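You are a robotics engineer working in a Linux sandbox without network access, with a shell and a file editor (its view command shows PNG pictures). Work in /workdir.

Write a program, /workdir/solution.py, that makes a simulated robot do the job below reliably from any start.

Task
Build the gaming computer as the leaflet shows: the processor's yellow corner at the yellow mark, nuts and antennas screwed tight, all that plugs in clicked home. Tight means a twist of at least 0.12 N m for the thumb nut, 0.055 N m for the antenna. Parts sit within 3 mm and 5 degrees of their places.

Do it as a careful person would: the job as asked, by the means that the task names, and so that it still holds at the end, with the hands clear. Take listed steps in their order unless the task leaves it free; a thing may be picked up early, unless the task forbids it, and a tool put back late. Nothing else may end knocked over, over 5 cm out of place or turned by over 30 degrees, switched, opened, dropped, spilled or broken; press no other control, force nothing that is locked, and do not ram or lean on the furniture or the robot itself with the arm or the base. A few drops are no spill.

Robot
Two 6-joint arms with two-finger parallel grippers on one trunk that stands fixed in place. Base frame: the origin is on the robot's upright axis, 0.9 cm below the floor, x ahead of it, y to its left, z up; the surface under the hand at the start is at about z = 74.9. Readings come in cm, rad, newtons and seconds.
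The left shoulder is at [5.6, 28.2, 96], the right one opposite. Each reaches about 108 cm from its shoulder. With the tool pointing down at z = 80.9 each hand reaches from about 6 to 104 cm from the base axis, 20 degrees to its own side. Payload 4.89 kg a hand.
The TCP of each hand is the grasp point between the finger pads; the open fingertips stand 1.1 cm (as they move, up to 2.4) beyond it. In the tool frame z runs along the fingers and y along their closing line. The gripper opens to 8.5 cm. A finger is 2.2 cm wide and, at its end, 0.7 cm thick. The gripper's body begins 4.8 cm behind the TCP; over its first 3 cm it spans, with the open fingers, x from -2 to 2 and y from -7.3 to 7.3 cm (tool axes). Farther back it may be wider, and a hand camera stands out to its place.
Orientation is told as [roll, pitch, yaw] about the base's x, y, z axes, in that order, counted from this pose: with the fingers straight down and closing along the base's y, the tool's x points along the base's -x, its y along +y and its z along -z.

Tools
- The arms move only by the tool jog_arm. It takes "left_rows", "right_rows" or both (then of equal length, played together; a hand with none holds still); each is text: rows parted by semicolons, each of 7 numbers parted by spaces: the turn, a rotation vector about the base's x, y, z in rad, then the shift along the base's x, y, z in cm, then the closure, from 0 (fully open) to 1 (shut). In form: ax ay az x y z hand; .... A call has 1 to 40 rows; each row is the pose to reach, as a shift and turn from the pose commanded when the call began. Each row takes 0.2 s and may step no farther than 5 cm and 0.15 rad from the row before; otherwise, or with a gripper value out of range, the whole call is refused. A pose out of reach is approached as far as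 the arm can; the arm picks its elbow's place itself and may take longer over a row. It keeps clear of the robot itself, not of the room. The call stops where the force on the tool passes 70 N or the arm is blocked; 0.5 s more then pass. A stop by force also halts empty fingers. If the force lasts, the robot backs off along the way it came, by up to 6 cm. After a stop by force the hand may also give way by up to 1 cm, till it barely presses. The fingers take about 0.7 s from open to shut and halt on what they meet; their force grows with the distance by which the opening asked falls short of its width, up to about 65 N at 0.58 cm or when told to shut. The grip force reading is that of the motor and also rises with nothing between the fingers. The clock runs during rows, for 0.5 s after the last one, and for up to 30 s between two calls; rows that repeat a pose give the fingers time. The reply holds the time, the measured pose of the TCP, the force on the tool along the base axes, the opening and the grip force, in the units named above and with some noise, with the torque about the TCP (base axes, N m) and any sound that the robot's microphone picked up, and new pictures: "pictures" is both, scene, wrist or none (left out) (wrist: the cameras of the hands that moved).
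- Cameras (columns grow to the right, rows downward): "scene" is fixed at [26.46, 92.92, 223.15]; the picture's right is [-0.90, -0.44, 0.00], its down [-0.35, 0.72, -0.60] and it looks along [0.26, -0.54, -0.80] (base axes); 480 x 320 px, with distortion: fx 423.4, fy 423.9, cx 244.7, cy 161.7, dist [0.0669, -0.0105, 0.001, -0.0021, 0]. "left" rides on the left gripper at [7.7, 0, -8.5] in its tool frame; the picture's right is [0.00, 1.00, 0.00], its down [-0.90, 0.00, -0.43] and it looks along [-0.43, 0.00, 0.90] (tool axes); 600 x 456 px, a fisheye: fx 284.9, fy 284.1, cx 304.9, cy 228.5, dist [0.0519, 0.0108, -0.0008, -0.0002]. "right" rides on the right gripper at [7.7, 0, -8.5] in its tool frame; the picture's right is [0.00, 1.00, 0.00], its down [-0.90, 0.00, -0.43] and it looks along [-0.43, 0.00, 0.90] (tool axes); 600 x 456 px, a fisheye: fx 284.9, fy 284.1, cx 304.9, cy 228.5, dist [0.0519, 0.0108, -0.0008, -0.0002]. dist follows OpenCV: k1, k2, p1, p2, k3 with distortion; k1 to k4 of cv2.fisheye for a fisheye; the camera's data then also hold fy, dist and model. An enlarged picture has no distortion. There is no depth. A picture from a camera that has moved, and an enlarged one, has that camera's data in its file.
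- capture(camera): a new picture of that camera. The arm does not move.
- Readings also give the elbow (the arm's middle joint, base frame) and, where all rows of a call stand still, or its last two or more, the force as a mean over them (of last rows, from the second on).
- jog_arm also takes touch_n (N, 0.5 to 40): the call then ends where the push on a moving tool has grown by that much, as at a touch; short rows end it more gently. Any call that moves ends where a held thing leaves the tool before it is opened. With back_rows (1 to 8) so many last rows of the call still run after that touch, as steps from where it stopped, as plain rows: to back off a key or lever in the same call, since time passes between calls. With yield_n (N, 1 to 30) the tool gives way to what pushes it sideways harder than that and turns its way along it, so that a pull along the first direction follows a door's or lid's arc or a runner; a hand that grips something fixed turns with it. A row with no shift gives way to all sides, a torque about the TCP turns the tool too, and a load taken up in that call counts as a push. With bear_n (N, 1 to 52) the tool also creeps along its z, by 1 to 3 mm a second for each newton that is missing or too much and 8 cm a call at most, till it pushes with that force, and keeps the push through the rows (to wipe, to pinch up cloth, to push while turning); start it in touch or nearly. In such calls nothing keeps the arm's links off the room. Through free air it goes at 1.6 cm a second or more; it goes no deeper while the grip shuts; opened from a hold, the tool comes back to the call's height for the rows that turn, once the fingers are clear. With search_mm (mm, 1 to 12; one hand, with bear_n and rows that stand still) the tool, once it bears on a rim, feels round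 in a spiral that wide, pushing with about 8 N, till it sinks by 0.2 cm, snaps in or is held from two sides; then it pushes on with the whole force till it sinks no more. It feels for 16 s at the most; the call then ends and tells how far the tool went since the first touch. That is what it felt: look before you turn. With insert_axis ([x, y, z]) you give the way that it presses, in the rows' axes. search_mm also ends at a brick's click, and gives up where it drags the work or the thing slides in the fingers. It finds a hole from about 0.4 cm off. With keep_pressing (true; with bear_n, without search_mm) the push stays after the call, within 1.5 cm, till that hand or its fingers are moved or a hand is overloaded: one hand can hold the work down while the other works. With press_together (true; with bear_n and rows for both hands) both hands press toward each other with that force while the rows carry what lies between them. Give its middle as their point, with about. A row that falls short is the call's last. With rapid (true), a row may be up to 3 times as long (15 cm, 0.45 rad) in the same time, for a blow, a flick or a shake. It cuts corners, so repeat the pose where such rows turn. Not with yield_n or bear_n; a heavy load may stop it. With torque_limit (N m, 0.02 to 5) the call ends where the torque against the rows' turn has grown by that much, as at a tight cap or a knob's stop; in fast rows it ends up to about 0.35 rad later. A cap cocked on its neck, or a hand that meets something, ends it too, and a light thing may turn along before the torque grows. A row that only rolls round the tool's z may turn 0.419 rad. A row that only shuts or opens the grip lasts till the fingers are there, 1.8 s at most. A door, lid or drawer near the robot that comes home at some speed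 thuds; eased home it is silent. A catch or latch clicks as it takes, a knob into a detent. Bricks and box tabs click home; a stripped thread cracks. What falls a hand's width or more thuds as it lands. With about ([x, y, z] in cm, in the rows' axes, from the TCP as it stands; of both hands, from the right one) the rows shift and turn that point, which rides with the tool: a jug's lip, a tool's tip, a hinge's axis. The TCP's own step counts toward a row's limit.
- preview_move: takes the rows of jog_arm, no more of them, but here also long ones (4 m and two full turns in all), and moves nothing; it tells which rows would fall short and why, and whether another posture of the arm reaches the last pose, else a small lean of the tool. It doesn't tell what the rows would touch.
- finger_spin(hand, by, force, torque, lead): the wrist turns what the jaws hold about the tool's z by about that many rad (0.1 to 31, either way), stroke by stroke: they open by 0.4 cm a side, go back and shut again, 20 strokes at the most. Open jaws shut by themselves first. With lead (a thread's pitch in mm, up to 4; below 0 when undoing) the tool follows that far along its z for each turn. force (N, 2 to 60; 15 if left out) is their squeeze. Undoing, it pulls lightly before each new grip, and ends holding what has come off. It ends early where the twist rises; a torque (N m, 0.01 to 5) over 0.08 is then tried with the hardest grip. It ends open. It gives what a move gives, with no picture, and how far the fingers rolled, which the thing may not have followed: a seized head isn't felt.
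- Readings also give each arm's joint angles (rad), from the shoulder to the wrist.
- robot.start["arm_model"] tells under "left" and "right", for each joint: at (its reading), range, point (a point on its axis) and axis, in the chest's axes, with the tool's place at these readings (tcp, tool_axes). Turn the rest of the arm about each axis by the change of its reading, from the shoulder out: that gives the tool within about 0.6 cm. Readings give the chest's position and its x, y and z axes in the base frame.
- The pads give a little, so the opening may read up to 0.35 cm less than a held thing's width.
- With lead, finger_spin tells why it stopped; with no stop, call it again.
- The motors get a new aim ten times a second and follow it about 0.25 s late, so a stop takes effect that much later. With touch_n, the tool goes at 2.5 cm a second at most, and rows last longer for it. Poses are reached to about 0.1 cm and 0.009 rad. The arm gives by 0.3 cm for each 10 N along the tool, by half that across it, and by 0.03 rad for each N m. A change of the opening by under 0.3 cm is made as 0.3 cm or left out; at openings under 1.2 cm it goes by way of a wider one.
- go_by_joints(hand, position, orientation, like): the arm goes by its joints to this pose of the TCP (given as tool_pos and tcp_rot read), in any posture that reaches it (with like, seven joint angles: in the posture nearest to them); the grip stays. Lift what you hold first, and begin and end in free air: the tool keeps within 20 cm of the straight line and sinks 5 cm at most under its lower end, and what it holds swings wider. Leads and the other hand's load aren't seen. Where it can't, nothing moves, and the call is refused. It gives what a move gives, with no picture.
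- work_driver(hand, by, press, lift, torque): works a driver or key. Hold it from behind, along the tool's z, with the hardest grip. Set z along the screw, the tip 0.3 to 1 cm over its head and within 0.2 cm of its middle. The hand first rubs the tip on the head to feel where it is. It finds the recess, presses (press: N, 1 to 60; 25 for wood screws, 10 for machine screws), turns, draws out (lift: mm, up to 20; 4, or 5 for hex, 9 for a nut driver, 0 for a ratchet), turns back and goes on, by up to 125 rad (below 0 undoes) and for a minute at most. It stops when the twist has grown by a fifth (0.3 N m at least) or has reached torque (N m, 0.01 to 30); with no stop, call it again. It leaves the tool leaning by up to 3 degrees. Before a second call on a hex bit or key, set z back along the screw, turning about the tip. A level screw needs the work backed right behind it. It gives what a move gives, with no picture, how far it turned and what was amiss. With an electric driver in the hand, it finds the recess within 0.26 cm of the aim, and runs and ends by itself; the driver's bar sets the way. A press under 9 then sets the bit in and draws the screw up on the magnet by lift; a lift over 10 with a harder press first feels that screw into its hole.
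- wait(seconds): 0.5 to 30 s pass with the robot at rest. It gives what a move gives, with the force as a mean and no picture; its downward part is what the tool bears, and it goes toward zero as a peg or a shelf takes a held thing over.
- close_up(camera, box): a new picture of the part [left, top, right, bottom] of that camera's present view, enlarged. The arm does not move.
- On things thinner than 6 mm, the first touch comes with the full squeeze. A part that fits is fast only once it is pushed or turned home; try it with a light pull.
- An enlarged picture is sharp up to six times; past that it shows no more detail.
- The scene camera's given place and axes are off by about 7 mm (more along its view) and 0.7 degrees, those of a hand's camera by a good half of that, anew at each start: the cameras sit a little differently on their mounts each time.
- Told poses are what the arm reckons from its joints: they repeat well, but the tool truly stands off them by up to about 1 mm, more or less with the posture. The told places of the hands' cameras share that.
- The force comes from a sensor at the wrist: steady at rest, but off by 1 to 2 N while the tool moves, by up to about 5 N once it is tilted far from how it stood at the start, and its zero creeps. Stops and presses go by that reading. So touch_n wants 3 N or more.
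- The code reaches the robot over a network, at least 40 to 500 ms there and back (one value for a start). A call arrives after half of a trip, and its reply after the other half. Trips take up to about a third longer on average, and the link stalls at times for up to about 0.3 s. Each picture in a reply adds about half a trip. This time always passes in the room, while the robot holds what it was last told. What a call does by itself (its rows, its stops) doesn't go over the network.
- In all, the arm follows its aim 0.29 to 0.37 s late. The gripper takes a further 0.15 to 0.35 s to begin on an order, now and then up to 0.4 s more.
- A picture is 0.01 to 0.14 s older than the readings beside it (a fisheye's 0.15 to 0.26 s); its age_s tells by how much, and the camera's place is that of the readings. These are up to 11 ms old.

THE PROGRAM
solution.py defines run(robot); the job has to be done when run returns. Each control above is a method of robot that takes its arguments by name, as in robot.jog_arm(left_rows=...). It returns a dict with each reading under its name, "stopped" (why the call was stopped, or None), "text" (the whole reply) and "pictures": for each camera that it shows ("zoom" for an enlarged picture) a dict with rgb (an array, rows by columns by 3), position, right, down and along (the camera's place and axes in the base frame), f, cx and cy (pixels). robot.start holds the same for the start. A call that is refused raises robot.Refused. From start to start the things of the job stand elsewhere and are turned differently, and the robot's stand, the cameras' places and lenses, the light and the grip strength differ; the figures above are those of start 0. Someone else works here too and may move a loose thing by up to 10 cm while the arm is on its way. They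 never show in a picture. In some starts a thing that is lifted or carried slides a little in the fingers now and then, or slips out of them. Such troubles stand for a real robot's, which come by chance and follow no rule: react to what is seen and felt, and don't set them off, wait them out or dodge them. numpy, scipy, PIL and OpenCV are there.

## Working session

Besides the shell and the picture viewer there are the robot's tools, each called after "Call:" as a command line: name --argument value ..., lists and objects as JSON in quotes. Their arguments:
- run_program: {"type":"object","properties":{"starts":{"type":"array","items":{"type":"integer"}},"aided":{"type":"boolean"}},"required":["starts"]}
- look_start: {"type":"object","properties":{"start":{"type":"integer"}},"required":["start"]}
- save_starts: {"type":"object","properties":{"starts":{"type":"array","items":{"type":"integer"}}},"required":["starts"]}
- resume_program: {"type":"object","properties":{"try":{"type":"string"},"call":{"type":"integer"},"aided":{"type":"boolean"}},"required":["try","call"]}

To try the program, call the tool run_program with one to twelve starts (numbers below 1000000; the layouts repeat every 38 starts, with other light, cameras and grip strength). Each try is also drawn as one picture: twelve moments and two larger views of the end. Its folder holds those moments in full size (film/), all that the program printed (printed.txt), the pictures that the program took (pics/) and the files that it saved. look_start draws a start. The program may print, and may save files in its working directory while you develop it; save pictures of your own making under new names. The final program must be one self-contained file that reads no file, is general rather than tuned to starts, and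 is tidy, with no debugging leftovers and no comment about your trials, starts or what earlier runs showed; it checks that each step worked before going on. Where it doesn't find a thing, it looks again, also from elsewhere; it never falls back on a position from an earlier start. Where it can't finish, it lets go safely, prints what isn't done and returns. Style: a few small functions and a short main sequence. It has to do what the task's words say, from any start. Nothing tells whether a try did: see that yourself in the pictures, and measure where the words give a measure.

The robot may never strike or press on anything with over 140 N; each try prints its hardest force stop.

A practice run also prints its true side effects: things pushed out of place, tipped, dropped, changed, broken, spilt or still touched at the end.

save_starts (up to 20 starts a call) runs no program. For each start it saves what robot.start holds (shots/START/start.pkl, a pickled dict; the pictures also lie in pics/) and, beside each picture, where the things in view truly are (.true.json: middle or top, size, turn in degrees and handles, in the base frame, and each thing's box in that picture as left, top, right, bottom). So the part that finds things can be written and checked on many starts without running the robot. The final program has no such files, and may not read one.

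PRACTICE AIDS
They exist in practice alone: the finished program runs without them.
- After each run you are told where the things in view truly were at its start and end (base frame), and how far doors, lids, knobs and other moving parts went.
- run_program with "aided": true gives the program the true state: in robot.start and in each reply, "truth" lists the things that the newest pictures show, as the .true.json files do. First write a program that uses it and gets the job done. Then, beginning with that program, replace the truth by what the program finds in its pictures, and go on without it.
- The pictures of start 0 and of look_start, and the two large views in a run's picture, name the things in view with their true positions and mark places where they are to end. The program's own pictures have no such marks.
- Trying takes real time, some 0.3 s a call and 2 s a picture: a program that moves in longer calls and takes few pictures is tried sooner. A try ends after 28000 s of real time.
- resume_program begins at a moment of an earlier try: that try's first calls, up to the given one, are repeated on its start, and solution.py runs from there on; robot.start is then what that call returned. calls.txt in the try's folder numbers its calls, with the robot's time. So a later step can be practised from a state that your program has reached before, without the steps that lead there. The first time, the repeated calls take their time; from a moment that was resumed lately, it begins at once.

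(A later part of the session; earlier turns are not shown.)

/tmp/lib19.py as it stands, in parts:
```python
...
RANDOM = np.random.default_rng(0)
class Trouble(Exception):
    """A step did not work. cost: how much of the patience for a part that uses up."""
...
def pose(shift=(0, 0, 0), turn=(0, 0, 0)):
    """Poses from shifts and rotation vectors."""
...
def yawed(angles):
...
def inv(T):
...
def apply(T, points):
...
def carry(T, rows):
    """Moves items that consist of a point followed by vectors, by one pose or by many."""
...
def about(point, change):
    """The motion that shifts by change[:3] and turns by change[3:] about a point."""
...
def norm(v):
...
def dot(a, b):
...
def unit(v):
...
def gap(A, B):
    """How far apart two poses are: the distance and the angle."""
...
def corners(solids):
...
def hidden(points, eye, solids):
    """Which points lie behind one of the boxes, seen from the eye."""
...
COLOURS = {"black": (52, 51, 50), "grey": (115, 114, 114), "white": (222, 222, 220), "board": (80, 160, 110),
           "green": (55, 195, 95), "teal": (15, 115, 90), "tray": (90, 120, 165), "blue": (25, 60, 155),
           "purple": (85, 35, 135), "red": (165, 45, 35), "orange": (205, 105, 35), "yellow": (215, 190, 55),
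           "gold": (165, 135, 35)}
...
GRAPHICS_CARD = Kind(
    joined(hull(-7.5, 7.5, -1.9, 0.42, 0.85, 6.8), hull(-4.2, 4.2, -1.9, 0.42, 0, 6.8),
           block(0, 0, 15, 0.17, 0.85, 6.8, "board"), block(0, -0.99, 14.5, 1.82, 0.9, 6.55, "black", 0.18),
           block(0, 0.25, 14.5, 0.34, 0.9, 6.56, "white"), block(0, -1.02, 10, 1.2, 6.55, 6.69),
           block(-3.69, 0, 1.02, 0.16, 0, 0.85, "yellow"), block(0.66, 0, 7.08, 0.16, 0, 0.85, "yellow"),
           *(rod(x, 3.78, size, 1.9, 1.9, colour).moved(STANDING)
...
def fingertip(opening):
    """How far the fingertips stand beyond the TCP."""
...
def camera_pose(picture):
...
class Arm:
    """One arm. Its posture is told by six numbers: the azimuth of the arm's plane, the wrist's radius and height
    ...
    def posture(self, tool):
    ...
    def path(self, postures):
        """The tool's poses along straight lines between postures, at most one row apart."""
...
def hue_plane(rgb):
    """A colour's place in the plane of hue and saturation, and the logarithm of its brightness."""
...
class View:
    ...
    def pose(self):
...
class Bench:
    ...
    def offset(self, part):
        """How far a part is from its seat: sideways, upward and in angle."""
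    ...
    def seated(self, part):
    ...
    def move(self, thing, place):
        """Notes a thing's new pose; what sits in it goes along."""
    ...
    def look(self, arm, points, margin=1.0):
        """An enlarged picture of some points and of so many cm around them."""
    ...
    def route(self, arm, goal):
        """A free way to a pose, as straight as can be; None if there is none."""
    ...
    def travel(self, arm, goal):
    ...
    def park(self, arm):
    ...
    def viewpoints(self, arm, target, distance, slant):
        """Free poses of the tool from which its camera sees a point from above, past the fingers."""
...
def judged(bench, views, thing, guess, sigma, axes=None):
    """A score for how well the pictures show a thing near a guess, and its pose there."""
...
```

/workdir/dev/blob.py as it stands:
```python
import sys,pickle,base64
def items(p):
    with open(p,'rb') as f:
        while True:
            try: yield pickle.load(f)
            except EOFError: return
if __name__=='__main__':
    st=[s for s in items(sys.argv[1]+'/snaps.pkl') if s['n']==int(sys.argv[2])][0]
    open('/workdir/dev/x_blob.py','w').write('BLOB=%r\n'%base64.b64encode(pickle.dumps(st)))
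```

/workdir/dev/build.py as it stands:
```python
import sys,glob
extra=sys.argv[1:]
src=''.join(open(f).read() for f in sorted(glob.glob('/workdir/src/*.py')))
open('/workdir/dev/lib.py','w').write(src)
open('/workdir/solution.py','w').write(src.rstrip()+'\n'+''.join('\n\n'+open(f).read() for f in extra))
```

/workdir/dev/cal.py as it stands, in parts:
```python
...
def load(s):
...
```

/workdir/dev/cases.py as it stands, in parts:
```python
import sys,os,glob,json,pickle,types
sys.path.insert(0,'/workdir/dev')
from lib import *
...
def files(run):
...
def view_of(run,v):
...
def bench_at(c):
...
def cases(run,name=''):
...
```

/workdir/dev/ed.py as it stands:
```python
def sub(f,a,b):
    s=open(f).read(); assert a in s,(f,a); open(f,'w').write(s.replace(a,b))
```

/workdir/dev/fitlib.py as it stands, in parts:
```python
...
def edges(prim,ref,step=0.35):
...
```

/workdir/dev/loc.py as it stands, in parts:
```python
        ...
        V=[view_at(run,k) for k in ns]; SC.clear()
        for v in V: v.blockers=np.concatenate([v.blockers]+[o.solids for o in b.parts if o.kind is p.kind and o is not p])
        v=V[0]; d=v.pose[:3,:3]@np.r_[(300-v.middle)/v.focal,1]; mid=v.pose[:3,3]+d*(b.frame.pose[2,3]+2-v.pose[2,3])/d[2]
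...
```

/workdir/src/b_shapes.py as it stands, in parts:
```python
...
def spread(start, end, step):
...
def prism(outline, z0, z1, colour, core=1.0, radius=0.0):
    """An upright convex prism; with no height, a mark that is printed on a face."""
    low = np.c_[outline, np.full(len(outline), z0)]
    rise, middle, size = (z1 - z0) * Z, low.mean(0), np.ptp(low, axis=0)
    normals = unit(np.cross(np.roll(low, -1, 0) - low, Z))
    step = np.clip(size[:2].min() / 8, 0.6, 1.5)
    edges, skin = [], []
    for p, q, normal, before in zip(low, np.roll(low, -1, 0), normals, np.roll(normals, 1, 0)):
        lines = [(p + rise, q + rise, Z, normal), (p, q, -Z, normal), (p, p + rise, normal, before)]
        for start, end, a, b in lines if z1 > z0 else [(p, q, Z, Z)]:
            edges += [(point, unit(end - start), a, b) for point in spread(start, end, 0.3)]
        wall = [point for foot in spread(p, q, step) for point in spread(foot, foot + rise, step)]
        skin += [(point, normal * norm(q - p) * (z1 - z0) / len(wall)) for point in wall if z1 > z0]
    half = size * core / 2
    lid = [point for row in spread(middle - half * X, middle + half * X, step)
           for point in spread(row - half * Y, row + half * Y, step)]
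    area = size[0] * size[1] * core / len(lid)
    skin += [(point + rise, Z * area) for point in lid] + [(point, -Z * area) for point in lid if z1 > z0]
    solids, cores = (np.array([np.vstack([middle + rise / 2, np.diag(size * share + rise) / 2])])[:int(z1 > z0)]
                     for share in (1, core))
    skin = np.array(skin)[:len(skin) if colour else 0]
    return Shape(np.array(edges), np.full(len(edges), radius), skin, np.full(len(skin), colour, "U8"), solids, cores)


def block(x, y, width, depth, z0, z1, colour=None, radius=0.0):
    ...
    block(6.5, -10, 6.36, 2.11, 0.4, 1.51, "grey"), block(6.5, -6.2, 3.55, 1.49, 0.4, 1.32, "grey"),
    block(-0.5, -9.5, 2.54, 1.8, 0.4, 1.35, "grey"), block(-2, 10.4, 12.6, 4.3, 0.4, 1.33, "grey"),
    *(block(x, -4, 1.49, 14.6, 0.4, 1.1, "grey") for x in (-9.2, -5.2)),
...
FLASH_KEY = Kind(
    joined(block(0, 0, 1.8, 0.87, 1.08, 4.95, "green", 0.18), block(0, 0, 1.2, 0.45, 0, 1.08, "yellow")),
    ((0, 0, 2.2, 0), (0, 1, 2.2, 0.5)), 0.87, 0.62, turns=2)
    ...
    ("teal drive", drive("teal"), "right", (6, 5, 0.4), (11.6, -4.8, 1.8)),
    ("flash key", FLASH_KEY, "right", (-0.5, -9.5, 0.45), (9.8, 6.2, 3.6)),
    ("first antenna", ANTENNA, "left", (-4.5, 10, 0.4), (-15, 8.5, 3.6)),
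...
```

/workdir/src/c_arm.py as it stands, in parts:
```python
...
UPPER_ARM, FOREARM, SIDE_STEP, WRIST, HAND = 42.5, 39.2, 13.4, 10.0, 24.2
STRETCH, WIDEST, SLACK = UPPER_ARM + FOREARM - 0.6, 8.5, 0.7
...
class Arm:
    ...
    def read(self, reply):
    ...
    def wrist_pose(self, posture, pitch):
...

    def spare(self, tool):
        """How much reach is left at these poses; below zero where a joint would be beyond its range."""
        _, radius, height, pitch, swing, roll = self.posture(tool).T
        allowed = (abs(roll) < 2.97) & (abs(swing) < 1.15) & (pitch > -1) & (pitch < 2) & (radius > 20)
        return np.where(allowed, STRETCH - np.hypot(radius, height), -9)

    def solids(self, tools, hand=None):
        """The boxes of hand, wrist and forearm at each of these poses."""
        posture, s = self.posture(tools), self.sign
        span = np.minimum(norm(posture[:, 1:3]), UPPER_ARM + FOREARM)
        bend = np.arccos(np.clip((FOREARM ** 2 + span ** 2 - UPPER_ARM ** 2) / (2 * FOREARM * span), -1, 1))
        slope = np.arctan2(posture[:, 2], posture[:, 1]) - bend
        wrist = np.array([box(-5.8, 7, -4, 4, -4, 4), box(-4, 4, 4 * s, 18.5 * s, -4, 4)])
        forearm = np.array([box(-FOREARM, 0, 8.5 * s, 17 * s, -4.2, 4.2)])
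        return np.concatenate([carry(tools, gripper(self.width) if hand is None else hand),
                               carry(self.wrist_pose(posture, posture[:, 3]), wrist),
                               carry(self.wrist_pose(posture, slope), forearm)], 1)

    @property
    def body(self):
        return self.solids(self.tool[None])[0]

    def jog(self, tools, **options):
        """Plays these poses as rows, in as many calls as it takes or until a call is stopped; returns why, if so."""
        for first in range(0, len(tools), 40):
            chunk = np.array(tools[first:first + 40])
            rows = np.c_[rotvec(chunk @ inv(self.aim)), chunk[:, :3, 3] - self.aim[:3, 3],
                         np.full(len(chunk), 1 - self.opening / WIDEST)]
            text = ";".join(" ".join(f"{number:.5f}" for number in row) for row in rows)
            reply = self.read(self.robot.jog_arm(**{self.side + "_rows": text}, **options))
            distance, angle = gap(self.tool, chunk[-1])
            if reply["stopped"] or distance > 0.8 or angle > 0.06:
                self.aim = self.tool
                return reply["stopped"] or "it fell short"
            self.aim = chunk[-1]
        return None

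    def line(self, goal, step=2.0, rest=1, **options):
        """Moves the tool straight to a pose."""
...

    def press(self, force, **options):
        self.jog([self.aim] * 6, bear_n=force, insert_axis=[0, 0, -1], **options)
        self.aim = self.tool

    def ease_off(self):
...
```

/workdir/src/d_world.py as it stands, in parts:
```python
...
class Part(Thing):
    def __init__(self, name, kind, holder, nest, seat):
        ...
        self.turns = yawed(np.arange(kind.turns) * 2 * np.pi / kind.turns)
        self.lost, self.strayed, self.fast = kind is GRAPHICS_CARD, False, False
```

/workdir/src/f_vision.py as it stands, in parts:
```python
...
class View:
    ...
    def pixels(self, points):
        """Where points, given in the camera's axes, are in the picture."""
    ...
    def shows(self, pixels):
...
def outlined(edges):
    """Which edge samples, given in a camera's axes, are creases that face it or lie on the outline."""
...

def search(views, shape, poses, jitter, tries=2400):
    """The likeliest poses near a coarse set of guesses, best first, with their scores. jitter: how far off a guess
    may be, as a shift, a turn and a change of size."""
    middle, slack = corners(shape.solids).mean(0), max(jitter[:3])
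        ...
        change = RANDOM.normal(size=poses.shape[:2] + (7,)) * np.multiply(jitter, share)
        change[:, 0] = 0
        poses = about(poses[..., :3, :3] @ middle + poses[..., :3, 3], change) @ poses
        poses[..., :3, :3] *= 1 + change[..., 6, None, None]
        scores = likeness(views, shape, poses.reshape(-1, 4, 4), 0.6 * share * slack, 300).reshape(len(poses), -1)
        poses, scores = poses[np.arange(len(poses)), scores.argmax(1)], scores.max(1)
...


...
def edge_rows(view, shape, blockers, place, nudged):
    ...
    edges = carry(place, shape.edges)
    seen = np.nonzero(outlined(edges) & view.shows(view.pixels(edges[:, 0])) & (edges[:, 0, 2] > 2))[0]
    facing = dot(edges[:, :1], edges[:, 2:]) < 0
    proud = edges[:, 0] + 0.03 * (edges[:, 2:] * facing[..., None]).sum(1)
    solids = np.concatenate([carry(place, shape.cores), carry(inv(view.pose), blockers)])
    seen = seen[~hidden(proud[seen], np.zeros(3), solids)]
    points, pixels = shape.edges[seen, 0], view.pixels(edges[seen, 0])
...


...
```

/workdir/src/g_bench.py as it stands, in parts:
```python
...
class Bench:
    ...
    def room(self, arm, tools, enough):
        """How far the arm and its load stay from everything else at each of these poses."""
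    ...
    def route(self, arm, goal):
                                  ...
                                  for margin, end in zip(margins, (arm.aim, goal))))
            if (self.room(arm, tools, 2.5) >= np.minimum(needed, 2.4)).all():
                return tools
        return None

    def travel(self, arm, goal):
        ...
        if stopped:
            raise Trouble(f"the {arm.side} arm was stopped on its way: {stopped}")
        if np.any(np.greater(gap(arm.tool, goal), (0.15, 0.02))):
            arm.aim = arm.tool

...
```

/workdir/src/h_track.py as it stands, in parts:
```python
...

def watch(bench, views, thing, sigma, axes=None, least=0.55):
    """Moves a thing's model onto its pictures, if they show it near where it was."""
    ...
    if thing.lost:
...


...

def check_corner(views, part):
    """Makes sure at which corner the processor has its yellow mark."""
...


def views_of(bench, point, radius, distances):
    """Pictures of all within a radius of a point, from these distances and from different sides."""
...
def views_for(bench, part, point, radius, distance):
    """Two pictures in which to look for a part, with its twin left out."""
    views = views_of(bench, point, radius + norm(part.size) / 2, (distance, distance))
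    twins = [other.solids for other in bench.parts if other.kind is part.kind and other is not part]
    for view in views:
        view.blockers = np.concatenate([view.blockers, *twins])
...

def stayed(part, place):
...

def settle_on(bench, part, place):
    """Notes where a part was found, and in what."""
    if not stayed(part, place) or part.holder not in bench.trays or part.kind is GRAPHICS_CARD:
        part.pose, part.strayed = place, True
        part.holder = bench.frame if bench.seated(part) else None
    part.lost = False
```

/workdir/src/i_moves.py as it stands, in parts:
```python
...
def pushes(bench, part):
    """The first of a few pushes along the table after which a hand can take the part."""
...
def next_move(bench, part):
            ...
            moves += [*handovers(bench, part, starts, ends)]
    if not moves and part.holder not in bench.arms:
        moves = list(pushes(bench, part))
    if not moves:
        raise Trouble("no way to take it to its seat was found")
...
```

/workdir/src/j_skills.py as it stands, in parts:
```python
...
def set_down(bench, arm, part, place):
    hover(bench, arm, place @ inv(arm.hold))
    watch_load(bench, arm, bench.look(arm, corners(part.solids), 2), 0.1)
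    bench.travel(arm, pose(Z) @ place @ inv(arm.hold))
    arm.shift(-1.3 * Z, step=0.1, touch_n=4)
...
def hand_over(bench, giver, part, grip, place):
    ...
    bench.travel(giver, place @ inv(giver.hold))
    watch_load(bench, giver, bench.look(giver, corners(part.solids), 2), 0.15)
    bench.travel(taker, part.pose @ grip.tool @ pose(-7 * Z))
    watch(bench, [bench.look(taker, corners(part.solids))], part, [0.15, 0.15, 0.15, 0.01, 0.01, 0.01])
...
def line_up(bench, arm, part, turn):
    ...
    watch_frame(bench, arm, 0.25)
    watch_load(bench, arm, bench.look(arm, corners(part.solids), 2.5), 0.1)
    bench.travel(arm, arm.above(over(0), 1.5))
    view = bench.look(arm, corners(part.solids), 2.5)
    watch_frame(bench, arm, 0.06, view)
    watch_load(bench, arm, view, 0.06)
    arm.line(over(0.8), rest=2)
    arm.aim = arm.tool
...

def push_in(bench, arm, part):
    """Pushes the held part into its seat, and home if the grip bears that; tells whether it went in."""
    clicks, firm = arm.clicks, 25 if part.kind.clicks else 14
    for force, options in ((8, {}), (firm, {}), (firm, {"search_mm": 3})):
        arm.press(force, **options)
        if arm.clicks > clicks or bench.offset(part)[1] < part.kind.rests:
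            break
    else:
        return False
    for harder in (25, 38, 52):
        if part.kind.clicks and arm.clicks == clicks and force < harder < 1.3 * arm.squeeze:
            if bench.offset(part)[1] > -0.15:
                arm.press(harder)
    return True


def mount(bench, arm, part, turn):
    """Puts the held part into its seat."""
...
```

View /workdir/runs/019_start24/film/11_2761s.png

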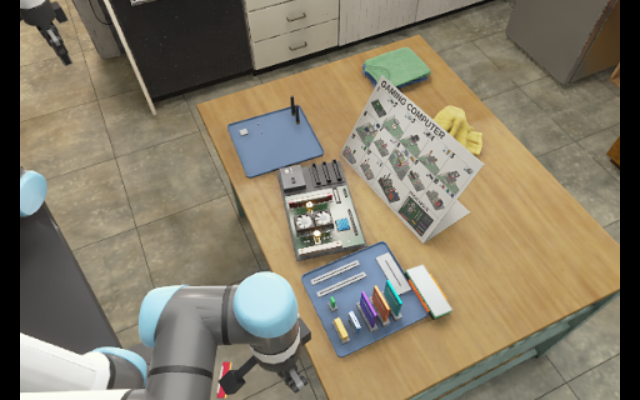

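```bash
cd /workdir && cat > dev/t.py <<'E'
from cases import *
import pickle
run='runs/019_start24'
st=pickle.load(open('shots/24/start.pkl','rb')) if os.path.exists('shots/24/start.pkl') else pickle.load(open(glob.glob('shots/*/start.pkl')[0],'rb'))
R=types.SimpleNamespace(start=st); a=Arm(R,'right')
for j in st['arm_model']['right']['joints'] if 'joints' in st['arm_model']['right'] else []: print(j)
for n in (704,705,707):
    j=json.load(open(files(run)[n][:-3]+'json')); T=camera_pose(j)@inv(a.mount); print(n,T[:3,3],a.posture(T))
E
python dev/t.py
```

```text
704 [80.816 -4.592 89.727] [ 0.306 73.109 18.123 -0.02  -0.013  2.419]
705 [80.816 -4.582 89.727] [ 0.307 73.113 18.123 -0.02  -0.013  2.419]
707 [80.806  3.071 96.156] [ 0.359 71.357 21.804  0.197  0.106 -0.8  ]
```

```bash
cd /workdir && python - <<'E'
import pickle,glob,json
st=pickle.load(open(glob.glob('shots/*/start.pkl')[0],'rb'))
print(json.dumps(st['arm_model']['right'])[:1800])
E
grep -h "^709\|^71[0-9] " runs/019_start24/log.txt | sed 's/.*} //' | cut -c1-200 | sort | uniq -c | sort -rn | head; grep -l "leant" runs/*/log.txt
```

```text
{"at": [0.19251, 0.04206, 0.0, 1.74097, 1.78355, 1.57062, 0.19268], "range": [[-2.96706, 2.96706], [-1.65806, 1.95477], [0.0, 0.0], [0.03491, 2.86234], [-1.15192, 4.76475], [-2.96706, 2.96706], [-3.05433, 3.05433]], "point": [[6.0, -42.0, 0.0], [3.36, -28.45, 0.0], [3.36, -28.45, 0.0], [7.62, -40.97, 42.46], [45.23, -33.64, 34.2], [42.81, -21.18, 34.2], [52.63, -19.26, 24.21]], "axis": [[0.0, 0.0, 1.0], [-0.1913, 0.9815, 0.0], [0.0, 0.0, 0.0], [-0.1913, 0.9815, 0.0], [0.1913, -0.9815, 0.0], [-0.9815, -0.1913, -0.0005], [0.0005, 0.0003, -1.0]], "slides": [false, false, false, false, false, false, false], "tcp": [52.63, -19.26, 10.0], "tool_axes": [[-1.0, 0.0002, -0.0005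], [0.0002, 1.0, 0.0003], [0.0005, 0.0003, -1.0]]}
      6 stops so far: 1
      1 the right wrist leant on something, up to 6 N stops so far: 1
      1 the right wrist leant on something, up to 38 N stops so far: 1
      1 the right forearm leant on something, up to 76 N hardest press of base, trunk or arm so far: 76 N stops so far: 3, the hardest at 81 N
      1 the right forearm leant on something, up to 72 N hardest press of base, trunk or arm so far: 76 N stops so far: 4, the hardest at 85 N
      1 the right forearm leant on something, up to 72 N hardest press of base, trunk or arm so far: 71 N stops so far: 2, the hardest at 79 N
runs/019_start24/log.txt
runs/019_start9/log.txt
```

```bash
cd /workdir && grep -B6 -A3 -m2 "leant" runs/019_start9/log.txt | cut -c1-260; grep -c leant runs/019_start9/log.txt
```

```text
TROUBLE 465 second memory stick it has slid in the fingers
plan right hand_over 4.6 z [.07 .99 -.1] w .64
466 1084s r 28 [71.16 12.21 95.85] F [1.3 2.9 1.3] Mz -.23 w .71 39.9 
watch second memory stick .26/.37 .30/.47 [0. 0. 0.] [0. 0. 0.] TRUE [-3.15 -3.03 3.6] tilt 79
watch second memory stick .29/.31 .13/.14 [0. 0. 0.] [0. -0. -0.] TRUE [-1.87 -2.37 6.25] tilt 79
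TROUBLE 468 second memory stick the second memory stick is not where it was
469 1090s r 40 touch_n=4 [70.18 12.17 90.86] F [1. 2.6 1.7] Mz -.2 w .71 39.6 row 15 (right hand): the arm was blocked (forearm on something outside) {' up to 79 N': '', ' arm so far': '79 N', 'tops so far': 1} the right forearm leant on something, up to 79 N 
470 1092s r 2 [70.19 12.16 90.9] F [.9 2.2 1.5] Mz -.16 w 1.41 .1 {'heard': 'thud', ' arm so far': '79 N', 'tops so far': 1} hardest press of base, trunk or arm so far: 79 N stops so far: 1
471 1093s r 4 [70.2 12.17 94.83] F [1.7 2. 1.] Mz -.08 w 1.41 .0 {' arm so far': '79 N', 'tops so far': 1} hardest press of base, trunk or arm so far: 79 N stops so far: 1
472 1099s r 25 [41.99 -52.01 111.97] F [.7 -.4 1.2] Mz -.01 w 1.41 .0 {' arm so far': '79 N', 'tops so far': 1} hardest press of base, trunk or arm so far: 79 N stops so far: 1
1
```

```bash
cd /workdir && cat > /tmp/e1.py <<'E'
import sys; sys.path.insert(0,'/workdir/dev')
from ed import sub
b='src/b_shapes.py'
sub(b,'''            edges += [(point, unit(end - start), a, b) for point in spread(start, end, 0.3)]
''','''            run = unit(end - start)
            edges += [(point, run, a, b) for point in spread(start + radius * run, end - radius * run, 0.3)]
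''')
sub(b,'block(-0.5, -9.5, 2.54','block(-0.5, -9, 2.54')
sub(b,'(-0.5, -9.5, 0.45)','(-0.5, -9, 0.45)')
sub(b,'4.95, "green", 0.18)','4.95, "green", 0.25)')
f='src/f_vision.py'
sub(f,'''    seen = np.nonzero(outlined(edges) & view.shows(view.pixels(edges[:, 0])) & (edges[:, 0, 2] > 2))[0]
    facing = dot(edges[:, :1], edges[:, 2:]) < 0
''','''    facing = dot(edges[:, :1], edges[:, 2:]) < 0
    crisp = ~facing.all(1) | (shape.radii * view.focal < 5 * edges[:, 0, 2])
    seen = np.nonzero(outlined(edges) & crisp & view.shows(view.pixels(edges[:, 0])) & (edges[:, 0, 2] > 2))[0]
''')
sub(f,'''def search(views, shape, poses, jitter, tries=2400):
    """The likeliest poses near a coarse set of guesses, best first, with their scores. jitter: how far off a guess
    may be, as a shift, a turn and a change of size."""''','''def search(views, shape, poses, jitter, tries=2400, axes=None):
    """The likeliest poses near a coarse set of guesses, best first, with their scores. jitter: how far off a guess
    may be, as a shift along and a turn about the axes, by default the base's, and a change of size."""''')
sub(f,'''        change[:, 0] = 0
''','''        change[:, 0] = 0
        if axes is not None:
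            change[..., :6] = change[..., :6] @ np.kron(np.eye(2), axes[:3, :3].T)
''')
c='src/c_arm.py'
sub(c,'''    def spare(self, tool):
        """How much reach is left at these poses; below zero where a joint would be beyond its range."""
        _, radius, height, pitch, swing, roll = self.posture(tool).T
        allowed = (abs(roll) < 2.97) & (abs(swing) < 1.15) & (pitch > -1) & (pitch < 2) & (radius > 20)
        return np.where(allowed, STRETCH - np.hypot(radius, height), -9)
''','''    def forearm_pose(self, posture):
        span = np.minimum(norm(posture[..., 1:3]), UPPER_ARM + FOREARM)
        bend = np.arccos(np.clip((FOREARM ** 2 + span ** 2 - UPPER_ARM ** 2) / (2 * FOREARM * span), -1, 1))
        return self.wrist_pose(posture, np.arctan2(posture[..., 2], posture[..., 1]) - bend)

    def spare(self, tool):
        """How much reach is left at these poses; below zero where a joint would be beyond its range or the
        camera would meet the forearm."""
        posture = self.posture(tool)
        _, radius, height, pitch, swing, roll = posture.T
        camera = (inv(self.forearm_pose(posture)) @ tool @ self.mount)[..., :3, 3] - self.sign * SIDE_STEP * Y
        allowed = (abs(roll) < 2.97) & (abs(swing) < 1.15) & (pitch > -1) & (pitch < 1.8) & (radius > 20)
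        allowed &= norm(camera - np.minimum(camera, 0) * X) > 11
        return np.where(allowed, STRETCH - np.hypot(radius, height), -9)
''')
sub(c,'''        span = np.minimum(norm(posture[:, 1:3]), UPPER_ARM + FOREARM)
        bend = np.arccos(np.clip((FOREARM ** 2 + span ** 2 - UPPER_ARM ** 2) / (2 * FOREARM * span), -1, 1))
        slope = np.arctan2(posture[:, 2], posture[:, 1]) - bend
        wrist''','''        wrist''')
sub(c,'carry(self.wrist_pose(posture, slope), forearm)','carry(self.forearm_pose(posture), forearm)')
sub(c,'''    def press(self, force, **options):
        self.jog([self.aim] * 6, bear_n=force, insert_axis=[0, 0, -1], **options)
        self.aim = self.tool
''','''    def press(self, force, circling=0, **options):
        """Bears down with a force, standing still or in circles of so many cm that help a part off a rim."""
        phase = np.linspace(0, 6 * np.pi, 24 if circling else 6)[:, None]
        sway = np.sin(phase / 6) * np.c_[np.cos(phase) * X + np.sin(phase) * Y, 0.08 * np.sin(1.5 * phase) * Z]
        self.jog(about(self.aim[:3, 3], circling * sway) @ self.aim, bear_n=force, insert_axis=[0, 0, -1], **options)
        self.aim = self.tool
''')
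g='src/g_bench.py'
sub(g,'''            if (self.room(arm, tools, 2.5) >= np.minimum(needed, 2.4)).all():
''','''            reachable = arm.spare(tools).min() > min(arm.spare(arm.aim), 0) - 1
            if reachable and (self.room(arm, tools, 2.5) >= np.minimum(needed, 2.4)).all():
''')
sub(g,'''            raise Trouble(f"the {arm.side} arm was stopped on its way: {stopped}")
''','''            reached = np.dot((1, 20), gap(tools, arm.tool)).argmin()
            arm.line(tools[max(reached - 3, 0)])
            raise Trouble(f"the {arm.side} arm was stopped on its way: {stopped}", cost=12)
''')
E
python /tmp/e1.py && cat dev/ev.sh && sed -n 1,40p dev/ev3.py
```

```text
OMP_NUM_THREADS=1 python dev/ev.py /tmp/e1.pk runs/018_start{0,1,3} & OMP_NUM_THREADS=1 python dev/ev.py /tmp/e2.pk runs/018_start{5,18,19}; wait; python dev/ev2.py
from cases import *
import collections
np.set_printoptions(precision=2)
D=collections.defaultdict(list)
for run in sys.argv[2:]:
    for c in cases(run):
        if not any(w in c['name'] for w in sys.argv[1].split(',')) or c['axes'] is not None or len(c['views'])>1: continue
        b=bench_at(c); t=[x for x in b.things if x.name==c['name']][0]
        if t.holder is not b.frame: continue
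        V=[view_of(run,v) for v in c['views']]; s,P=judged(b,V,t,t.pose,c['sigma']); S=b.frame.pose@t.seat
        top=lambda T:apply(inv(S)@T,[0,0,t.size[2]]); los=unit(top(S)-apply(inv(S),V[0].pose[:3,3]))
        D[t.name].append('%s%s'%(np.rint(100*(top(P)-top(S))).astype(int),np.rint(los[:2]*10).astype(int)))
for k,v in D.items(): print(k,' '.join(' '.join(v).split()))
```

```bash
cd /workdir && python dev/build.py && cat > dev/t.py <<'E'
from cases import *
import collections
D=collections.defaultdict(list)
for run in sys.argv[1:]:
    last=None
    for c in cases(run):
        if c['axes'] is None or c['sigma'][0] not in (0.1,0.06,0.15): continue
        b=bench_at(c); t=[x for x in b.things if x.name==c['name']][0]
        V=[view_of(run,v) for v in c['views']]; s,P=judged(b,V,t,t.pose,c['sigma'],c['axes'])
        D[t.name.split()[-1] if 'card' not in t.name else t.name[:5]].append(('/' if c['sigma'][0]==.06 else ' ')+'%d'%(100*s))
for k,v in D.items(): print(k,''.join(v))
E
export OMP_NUM_THREADS=1; time (python dev/t.py runs/019_start{0,2,5,9,13,14} > /tmp/a.txt & python dev/t.py runs/019_start{17,18,21,22,23,24} > /tmp/b.txt; wait); cat /tmp/a.txt /tmp/b.txt | sort
```

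```text
antenna  80/82 67/69 81/78 71/72
cooler  109/109 106/111 98/103 110/107 105/107 99/100
cooler  98/102 94/98 112/110 113/107 111/112 104 101/102
drive  105/110 87/84 87 96/118
drive  120/112 125/121 126/97 121/124 154/128 139/101
fan  95/109 117/108 101/102 115/105 104/104 91/95 115/106 115/107 119/117 117/118 110/106 106/93
fan  97/94 102 114 102 110/121 106/114 94/91 94/105 119/123 116/123 103/100 117/112 88/91 111/108 104/101 96/102
graph  58/49 21 21 46 33 29 26 13 36 34 25 6 17 77/73 40 31 16 16 22 16 37 19 52 30 16 38 125 78/79
graph  97 78 71/77
key  94/116 91/110
module  96/90
module  99/56 84/73 90/82 82/115
nut  104/106 111/101 113/123 89/100 113/116 101/91 92/105 91/99 91/89 99/125 90/108 115/66
nut  104/76 95/101 102/113 83/97 120/126 90/78 89/100 112/83 113/99 91/105 130/143 65/113
processor  101/97 112 90/107 108 123/118 121/116 99/107 85/89
processor  110/114 105/113 98/97 126/117 114/122 112/105
sink  107/111 112/115 131/133 129/112 127/125 106/110 126/106 121/109 123/99 123/105 124/107 124/104 124/107 122/106 123/109 123/106 125/107 121/98 121/107 123/102 121/104 121/103 124/110 123/110 122/103 122/108 123/103 120/103 122/105 124/109 123/107
sink  111/123 125 125/102 125/103 115/103 116/115 121 123/93
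sound  106/110
sound  82 88/87 91/84 85/74 88/89
stick  53 34 27 35 13 -11 -11 -6 -3 -14 14 57 48/66 93/109 74 30 22 26 -9 -4 50 62 39 53 57 61 68 49/50 38 43 69/65 52 31
stick  99/94 76/69 102/107 108/103 68/76 64/93 61 47/69 73/61 32 37 37 46 61 56 82 80 77 96 61 43 84/46 79/71
real	1m5.904s
user	1m44.386s
sys	0m1.523s
```

```bash
cd /workdir && cat > /tmp/e2.py <<'E'
import sys,re; sys.path.insert(0,'/workdir/dev')
from ed import sub
t='src/h_track.py'
s=open(t).read()
a=s.index('def watch(bench'); b=s.index('def check_corner')
s=s[:a]+'''def watch(bench, views, thing, sigma, least=0.55):
    """Moves a thing's model onto its pictures, if they show it near where it was."""
    score, place = judged(bench, views, thing, thing.pose, sigma)
    if score < (0.55 if thing is bench.frame else 1.2):
        wide = judged(bench, views, thing, thing.pose, np.multiply(sigma, 4))
        score, place = wide if wide[0] > score + 0.12 else (score, place)
    thing.lost = score < least
    if thing.lost:
        raise Trouble(f"the {thing.name} is not where it was")
    bench.move(thing, place)


def watch_frame(bench, arm, doubt, *close):
    """Sees where the frame is now, in a picture of all of it and in any closer ones."""
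    views = [*close, bench.look(arm, corners(bench.frame.solids))]
    watch(bench, views, bench.frame, [doubt, doubt, 0.02, 0, 0, doubt / 15], least=0.15 if close else 0.33)


def in_grip(bench, arm, view, guess, doubt):
    """The score and pose of the held part near a guess; it can shift and turn along the pads."""
    return judged(bench, [view], arm.load, guess, doubt * np.array([1, 0.1, 1, 0.05, 0.25, 0.05]), arm.pads)


def side_view(bench, arm):
    """A picture of the held part from the other hand, as squarely on the pads as can be; else from its own."""
    part, other, radius = arm.load, bench.other(arm), 0.55 * norm(arm.load.size) + 2
    tools = np.concatenate([bench.viewpoints(other, part.centre, distance, 1.3) for distance in (26, 36, 52)])
    points, body = apply(part.pose, part.shape.skin[::3, 0]), arm.body
    merits = [abs(unit(eye - part.centre) @ arm.tool[:3, 1]) - hidden(points, eye, body).mean()
              - norm(eye - part.centre) / 100 for eye in (tools @ other.mount)[:, :3, 3]]
    for tool in tools[np.argsort(merits)[::-1][:4]]:
        if bench.route(other, tool) is not None:
            other.opening = WIDEST
            bench.travel(other, tool)
            view = bench.look(other, [part.centre], radius)
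            bench.park(other)
            return view
    return bench.look(arm, [part.centre], radius)


def seen_from_aside(bench, arm):
    """The pose of the held part as a side view shows it."""
    part, view, sigma = arm.load, side_view(bench, arm), [0.12, 0.03, 0.12, 0.005, 0.02, 0.005]
    slid = RANDOM.uniform(-1, 1, (20000, 6)) * [4, 0, 3, 0, 1.6, 0] * RANDOM.uniform(0.2, 1, (20000, 1))
    guesses = arm.pads @ about(0 * X, slid) @ inv(arm.pads) @ part.pose
    guess = search([view], part.shape, guesses, [0.4, 0.05, 0.4, 0, 0.08, 0, 0], axes=arm.pads)[0][0]
    here, there = (judged(bench, [view], part, T, sigma, arm.pads) for T in (part.pose, guess))
    score, place = there if there[0] > here[0] + 0.1 else here
    if score < 0.45:
        raise Trouble("it is not to be made out in the fingers")
    place = pose(arm.tool[:3, 1] * (arm.tool[:3, 1] @ (part.centre - apply(place, part.middle)))) @ place
    return place if np.any(np.greater(gap(place, part.pose), (0.25, 0.015))) else part.pose


def watch_load(bench, arm):
    """Sees how the part lies between the pads; returns how well the hand's own camera shows it."""
    part = arm.load
    view = bench.look(arm, corners(part.solids), 2.5)
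    score, place = in_grip(bench, arm, view, part.pose, 0.1)
    if score < 0.75:
        guess = seen_from_aside(bench, arm)
        score, place = in_grip(bench, arm, view, guess, 0.05)
        place = place if score > 0.4 and np.all(np.less(gap(place, guess), (0.3, 0.03))) else guess
    bench.move(part, place)
    if np.any(np.greater(gap(arm.grip.tool, inv(arm.hold)), (0.4, 0.1))):
        arm.grip = replace(arm.grip, tool=inv(arm.hold))
        raise Trouble("it has slid in the fingers", cost=2)
    return score


'''+s[b:]
a=s.index('def settle_on')
s=s[:a]+'''def settle_on(bench, part, place):
    """Notes where a part was found, and in what."""
    if stayed(part, place) and part.holder in bench.trays and part.kind is not GRAPHICS_CARD:
        alike = place @ yawed(np.arange(4) * np.pi / 2)
        part.pose = alike[gap(alike, part.pose)[1].argmin()]
    else:
        part.pose, part.strayed = place, True
        part.holder = bench.frame if bench.seated(part) else None
    part.lost = False


'''
open(t,'w').write(s)
sub('src/c_arm.py','''    def jog(self''','''    @property
    def pads(self):
        return self.tool @ pose((fingertip(self.width) - 1) * Z)

    def jog(self''')
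j='src/j_skills.py'
sub(j,'    watch_load(bench, arm, bench.look(arm, corners(part.solids), 2), 0.1)\n','    watch_load(bench, arm)\n')
sub(j,'    watch_load(bench, giver, bench.look(giver, corners(part.solids), 2), 0.15)\n','    watch_load(bench, giver)\n')
sub(j,'    watch_load(bench, arm, bench.look(arm, corners(part.solids), 2.5), 0.1)\n','    seen = watch_load(bench, arm)\n')
sub(j,'''    watch_load(bench, arm, view, 0.06)
''','''    score, place = in_grip(bench, arm, view, part.pose, 0.05)
    if score < min(seen - 0.25, 0.4):
        raise Trouble("it has slid in the fingers")
    bench.move(part, place if score > 0.45 else part.pose)
''')
sub(j,'''((8, {}), (firm, {}), (firm, {"search_mm": 3})):
        arm.press(force, **options)
''','''((8, {}), (firm, {}), (firm, {"search_mm": 3})):
        arm.press(force, **options)
        if arm.clicks == clicks and force < firm and (part.kind.clicks or bench.offset(part)[1] > 0.1):
            arm.press(force, circling=0.15)
''')
E
python /tmp/e2.py; python dev/brief.py runs/019_start{2,13} | cut -c1-250
```

```text
## runs/019_start2

proce 24: L-mount-1. p8 h.06 p1 h.1 o[.04 .04 .01]
coole 47: R-mount-1. p8 h.48 p14 h.02 p1 h.02 o[.03 .04 0.]
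nut 72: L-mount-.99 p8 h.45 p1 h.35 o[.04 .26 0.] -1 -1 0 -1 -1 0 0 0 0 26 26 o[.03 -.02 0.]
nut 149: L-mount-.99 p8 h.22 p1 h.22 o[.06 .26 0.] -1 -1 1 0 1 1 1 -1 10 26 26 o[.03 0. 0.] **CRACKTEST 161.0 .12 .0 160.0 ; .2 .0 157.0 ; .3 .0 142.0 ; .5 1.501 58.0 ; 1.1 1.501 -10.0 ;;
fan 243: L-mount-1. **254 first fan the frame is not where it was; L-mount-1. p8 SNAP h-.11 p1 h-.11 o[.11 0. .01]
fan 274: L-mount-1. p8 SNAP h-.06 p1 h-.06 o[.11 -.03 .01]
sink 297: L-mount-.99 p8 h.1 p25 h.09 p38 h.08 p52 SNAP h-.02 p1 h-.02 o[.05 .09 .01]
stick 323: R-mount-1. p8 h.09 p25 h.07 p38 SNAP h-.02 p1 h-.02 o[.02 .01 .01]
stick 349: R-mount-.99 p8 h.13 p25 h.12 p38 h.11 p52 SNAP h.02 p1 h.02 o[.02 .03 0.]
modul 375: R-mount-1. p8 h.64 p25 SNAP h.11 p1 h.11 o[.1 .06 .05]
card 399: R-mount-1. p8 h.47 p25 SNAP h-.06 p1 h-.06 o[.02 -0. .01]
card 423: o[27.44 -1.48 1.78] R-mount-1. p8 h.12 p25 SNAP h0. p1 h0. o[.02 .01 .01]
drive 458: R-mount-1. p8 h.35 p25 SNAP h-.05 p1 h-.04 o[.05 -.02 .01]
drive 482: R-mount-1. p8 h.5 p25 SNAP h-.06 p1 h-.06 o[.01 0. .01]
drive 506: R-mount-1. p8 h.27 p25 SNAP h-.03 p1 h-.02 o[.05 .02 .01]
key 530: R-mount-1. p8 h.61 p25 SNAP h.02 p1 h.02 o[.04 .03 .01]
anten 554: L-mount-1. p8 h.3 p1 h.3 o[.08 .1 .01] 1 -1 0 -1 0 15 15 o[.05 .07 0.]
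anten 614: L-mount-1. p8 h.38 p1 h.38 o[.08 .12 .01] 0 -1 0 0 2 15 15 o[.13 .24 .03] 1625s
## runs/019_start13

proce 24: L-mount-.99 p8 h-.02 p1 h-.02 o[.01 .05 .01]
coole 47: L-mount-.99 p8 h.03 p1 h.03 o[.04 .06 0.]
nut 70: L-mount-.99 p8 h.32 p1 h.32 o[.06 .31 0.] 2 1 1 -1 3 1 0 2 4 0 2 -3 3 4 6 -2 10 26 26 o[.02 .01 0.]
nut 177: L-mount-.97 p8 h.34 p1 h.34 o[.06 .31 0.] 2 0 0 -1 -2 2 2 1 -3 0 8 8 26 26 o[.04 .01 .01] **CRACKTEST 107.0 .12 .0 100.0 ; .2 .0 91.0 ; .3 .0 80.0 ; .5 1.501 21.0 ; 1.1 1.501 19.0 ;;
fan 282: L-mount-.92 p8 h-.07 p25 SNAP h-.21 p1 h-.21 o[.12 -.01 0.]
fan 307: L-mount-1. p8 SNAP h-.04 p1 h-.05 o[.14 -.06 .01]
sink 330: L-mount-1. p8 SNAP h-.03 p1 h-.04 o[.06 .08 .01]
stick 353: R-mount-.99 p8 h.15 p25 h.12 p38 SNAP h.03 p1 h.03 o[.02 .03 0.]
stick 379: R-mount-.97 p8 h.2 p25 h.15 p38 SNAP h.05 p1 h.05 o[.01 .02 .01]
modul 404: R-mount-1. p8 h.8 p25 h.44 p38 SNAP h.01 p1 h.01 o[.05 .12 .04]
card 429: R-mount-1. p8 h.68 p25 h.39 p38 SNAP h-.02 p1 h-.02 o[.01 .03 .03]
card 454: o[50.63 -.08 1.59] R-push o[49.81 -.07 1.6] R-hand_0. L-mount-1. p8 h.84 p25 SNAP h.13 p1 h.13 o[.03 .13 .01]
drive 515: R-mount-1. p8 h1.33 p25 SNAP h-.03 p1 h-.05 o[.04 -.04 .01]
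drive 540: R-mount-1. p8 h1.39 p25 SNAP h-.01 p1 h-0. o[.03 -0. .01]
drive 564: R-mount-1. p8 h1.39 p25 SNAP h-.02 p1 h-.01 o[.07 .04 .01]
key 588: R-mount-1. p8 h.68 p25 SNAP h.02 p1 h.03 o[.15 -.23 .02]
anten 612: L-mount-.99 p8 h.37 p1 h.38 o[.02 .35 .01] -2 -1 0 1 2 0 -4 0 0 -2 15 15 o[.16 .29 .04]
anten 692: L-mount-1. p8 h.31 p1 h.31 o[.06 .14 0.] 0 1 -2 1 0 -2 4 4 4 15 15 o[.11 .25 .03] 1963s
```

```bash
cd /workdir && cat > /tmp/e3.py <<'E'
import sys,re; sys.path.insert(0,'/workdir/dev')
from ed import sub
j='src/j_skills.py'
s=open(j).read()
a=s.index('def push_in'); b=s.index('def mount')
s=s[:a]+'''def push_in(bench, arm, part):
    """Pushes the held part into its seat, and home if the grip bears that; tells whether it went in."""
    clicks, kind = arm.clicks, part.kind
    firm, shallow = 25 if kind.clicks else 14, kind.clicks and kind.mouth < 0.5
    for force, options in ((8, {}), (8, {"circling": 0.15}), (firm, {}), (firm, {"search_mm": 3})):
        arm.press(force, **options)
        sunk = bench.offset(part)[1] < kind.rests
        if arm.clicks > clicks or sunk and not shallow:
            break
    for harder in (25, 38, 52) if sunk and kind.clicks else ():
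        if arm.clicks == clicks and force < harder < 1.3 * arm.squeeze and bench.offset(part)[1] > -0.15:
            arm.press(harder)
    return sunk or arm.clicks > clicks


'''+s[b:]
open(j,'w').write(s)
sub('src/i_moves.py','''    if not moves and part.holder not in bench.arms:
        moves = list(pushes(bench, part))
''','''        if not moves and part.holder not in bench.arms and sum(map(len, starts.values())) < 40:
            moves += [*pushes(bench, part)]
''')
t='src/h_track.py'
sub(t,'''with its twin left out."""
    views = views_of(bench, point, radius + norm(part.size) / 2, (distance, distance))
    twins = [other.solids for other in bench.parts if other.kind is part.kind and other is not part]
''','''with the others of its colour left out."""
    views = views_of(bench, point, radius + norm(part.size) / 2, (distance, distance))
    twins = [other.solids for other in bench.parts if norm(other.tint - part.tint) < 0.25 and other is not part]
''')
sub('src/d_world.py','''        self.lost, self.strayed''','''        hue, light = hue_plane([COLOURS[name] for name in kind.shape.colours])
        self.tint = np.average(np.c_[hue, light / 3], 0, norm(kind.shape.skin[:, 1]))
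        self.lost, self.strayed''')
sub('dev/loc.py','o.kind is p.kind','norm(o.tint-p.tint)<.25')
E
python /tmp/e3.py; python dev/build.py; cat > dev/t.py <<'E'
from cases import *
c=cases('runs/019_start24')[0]; b=bench_at(c)
for p in b.parts: print(p.name,[o.name for o in b.parts if norm(o.tint-p.tint)<.25 and o.kind is not p.kind])
E
python dev/t.py | grep -v '\[\]'; time python dev/loc.py nut 6 runs/019_start24; python dev/mont.py 4 400 runs/019_start24/s0087?_nut.jpg runs/019_start24/s0091?_nut.jpg runs/019_start24/s036[04]?_nut.jpg
```

```text
processor ['graphics card']
cooler ['first fan', 'second fan', 'graphics card', 'first antenna', 'second antenna']
first thumb nut ['power module']
second thumb nut ['power module']
first fan ['cooler', 'graphics card', 'first antenna', 'second antenna']
second fan ['cooler', 'graphics card', 'first antenna', 'second antenna']
first memory stick ['orange drive']
second memory stick ['orange drive']
power module ['first thumb nut', 'second thumb nut']
graphics card ['processor', 'cooler', 'first fan', 'second fan', 'first antenna', 'second antenna']
orange drive ['first memory stick', 'second memory stick']
first antenna ['cooler', 'first fan', 'second fan', 'graphics card']
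second antenna ['cooler', 'first fan', 'second fan', 'graphics card']
24 86 mb nut 0.27 0.27 0.28 0.27 0.19 0.27 0.25 0.20 0.26 0.21 0.27 0.26 0.28 0.21 0.26 0.20 up [ 0.27 -0.18  0.95] yaw -131 err 12.48 off 2
24 90 mb nut 0.37 0.36 0.24 0.37 0.35 0.35 0.38 0.29 0.34 0.29 0.41 0.38 0.27 0.31 0.31 0.30 up [-0.24 -0.19  0.95] yaw 30 err 2.14 off 10
24 94 mb nut 0.73 0.71 0.29 0.36 up [0.13 0.91 0.39] yaw -14 err 20.84 off 16
24 98 mb nut 0.31 0.31 0.30 0.19 up [-0.2   0.98 -0.06] yaw 94 err 24.75 off 17
24 102 mb nut 0.20 0.20 0.20 0.20 0.20 0.20 0.20 0.19 0.20 0.19 0.20 0.20 0.20 0.19 0.20 0.19 up [-0.01  0.08  1.  ] yaw -156 err 24.04 off 14
24 106 mb nut 0.26 0.26 0.27 0.20 up [-0.31  0.94  0.13] yaw 178 err 26.45 off 20
real	1m29.011s
user	1m32.547s
sys	0m1.439s
```

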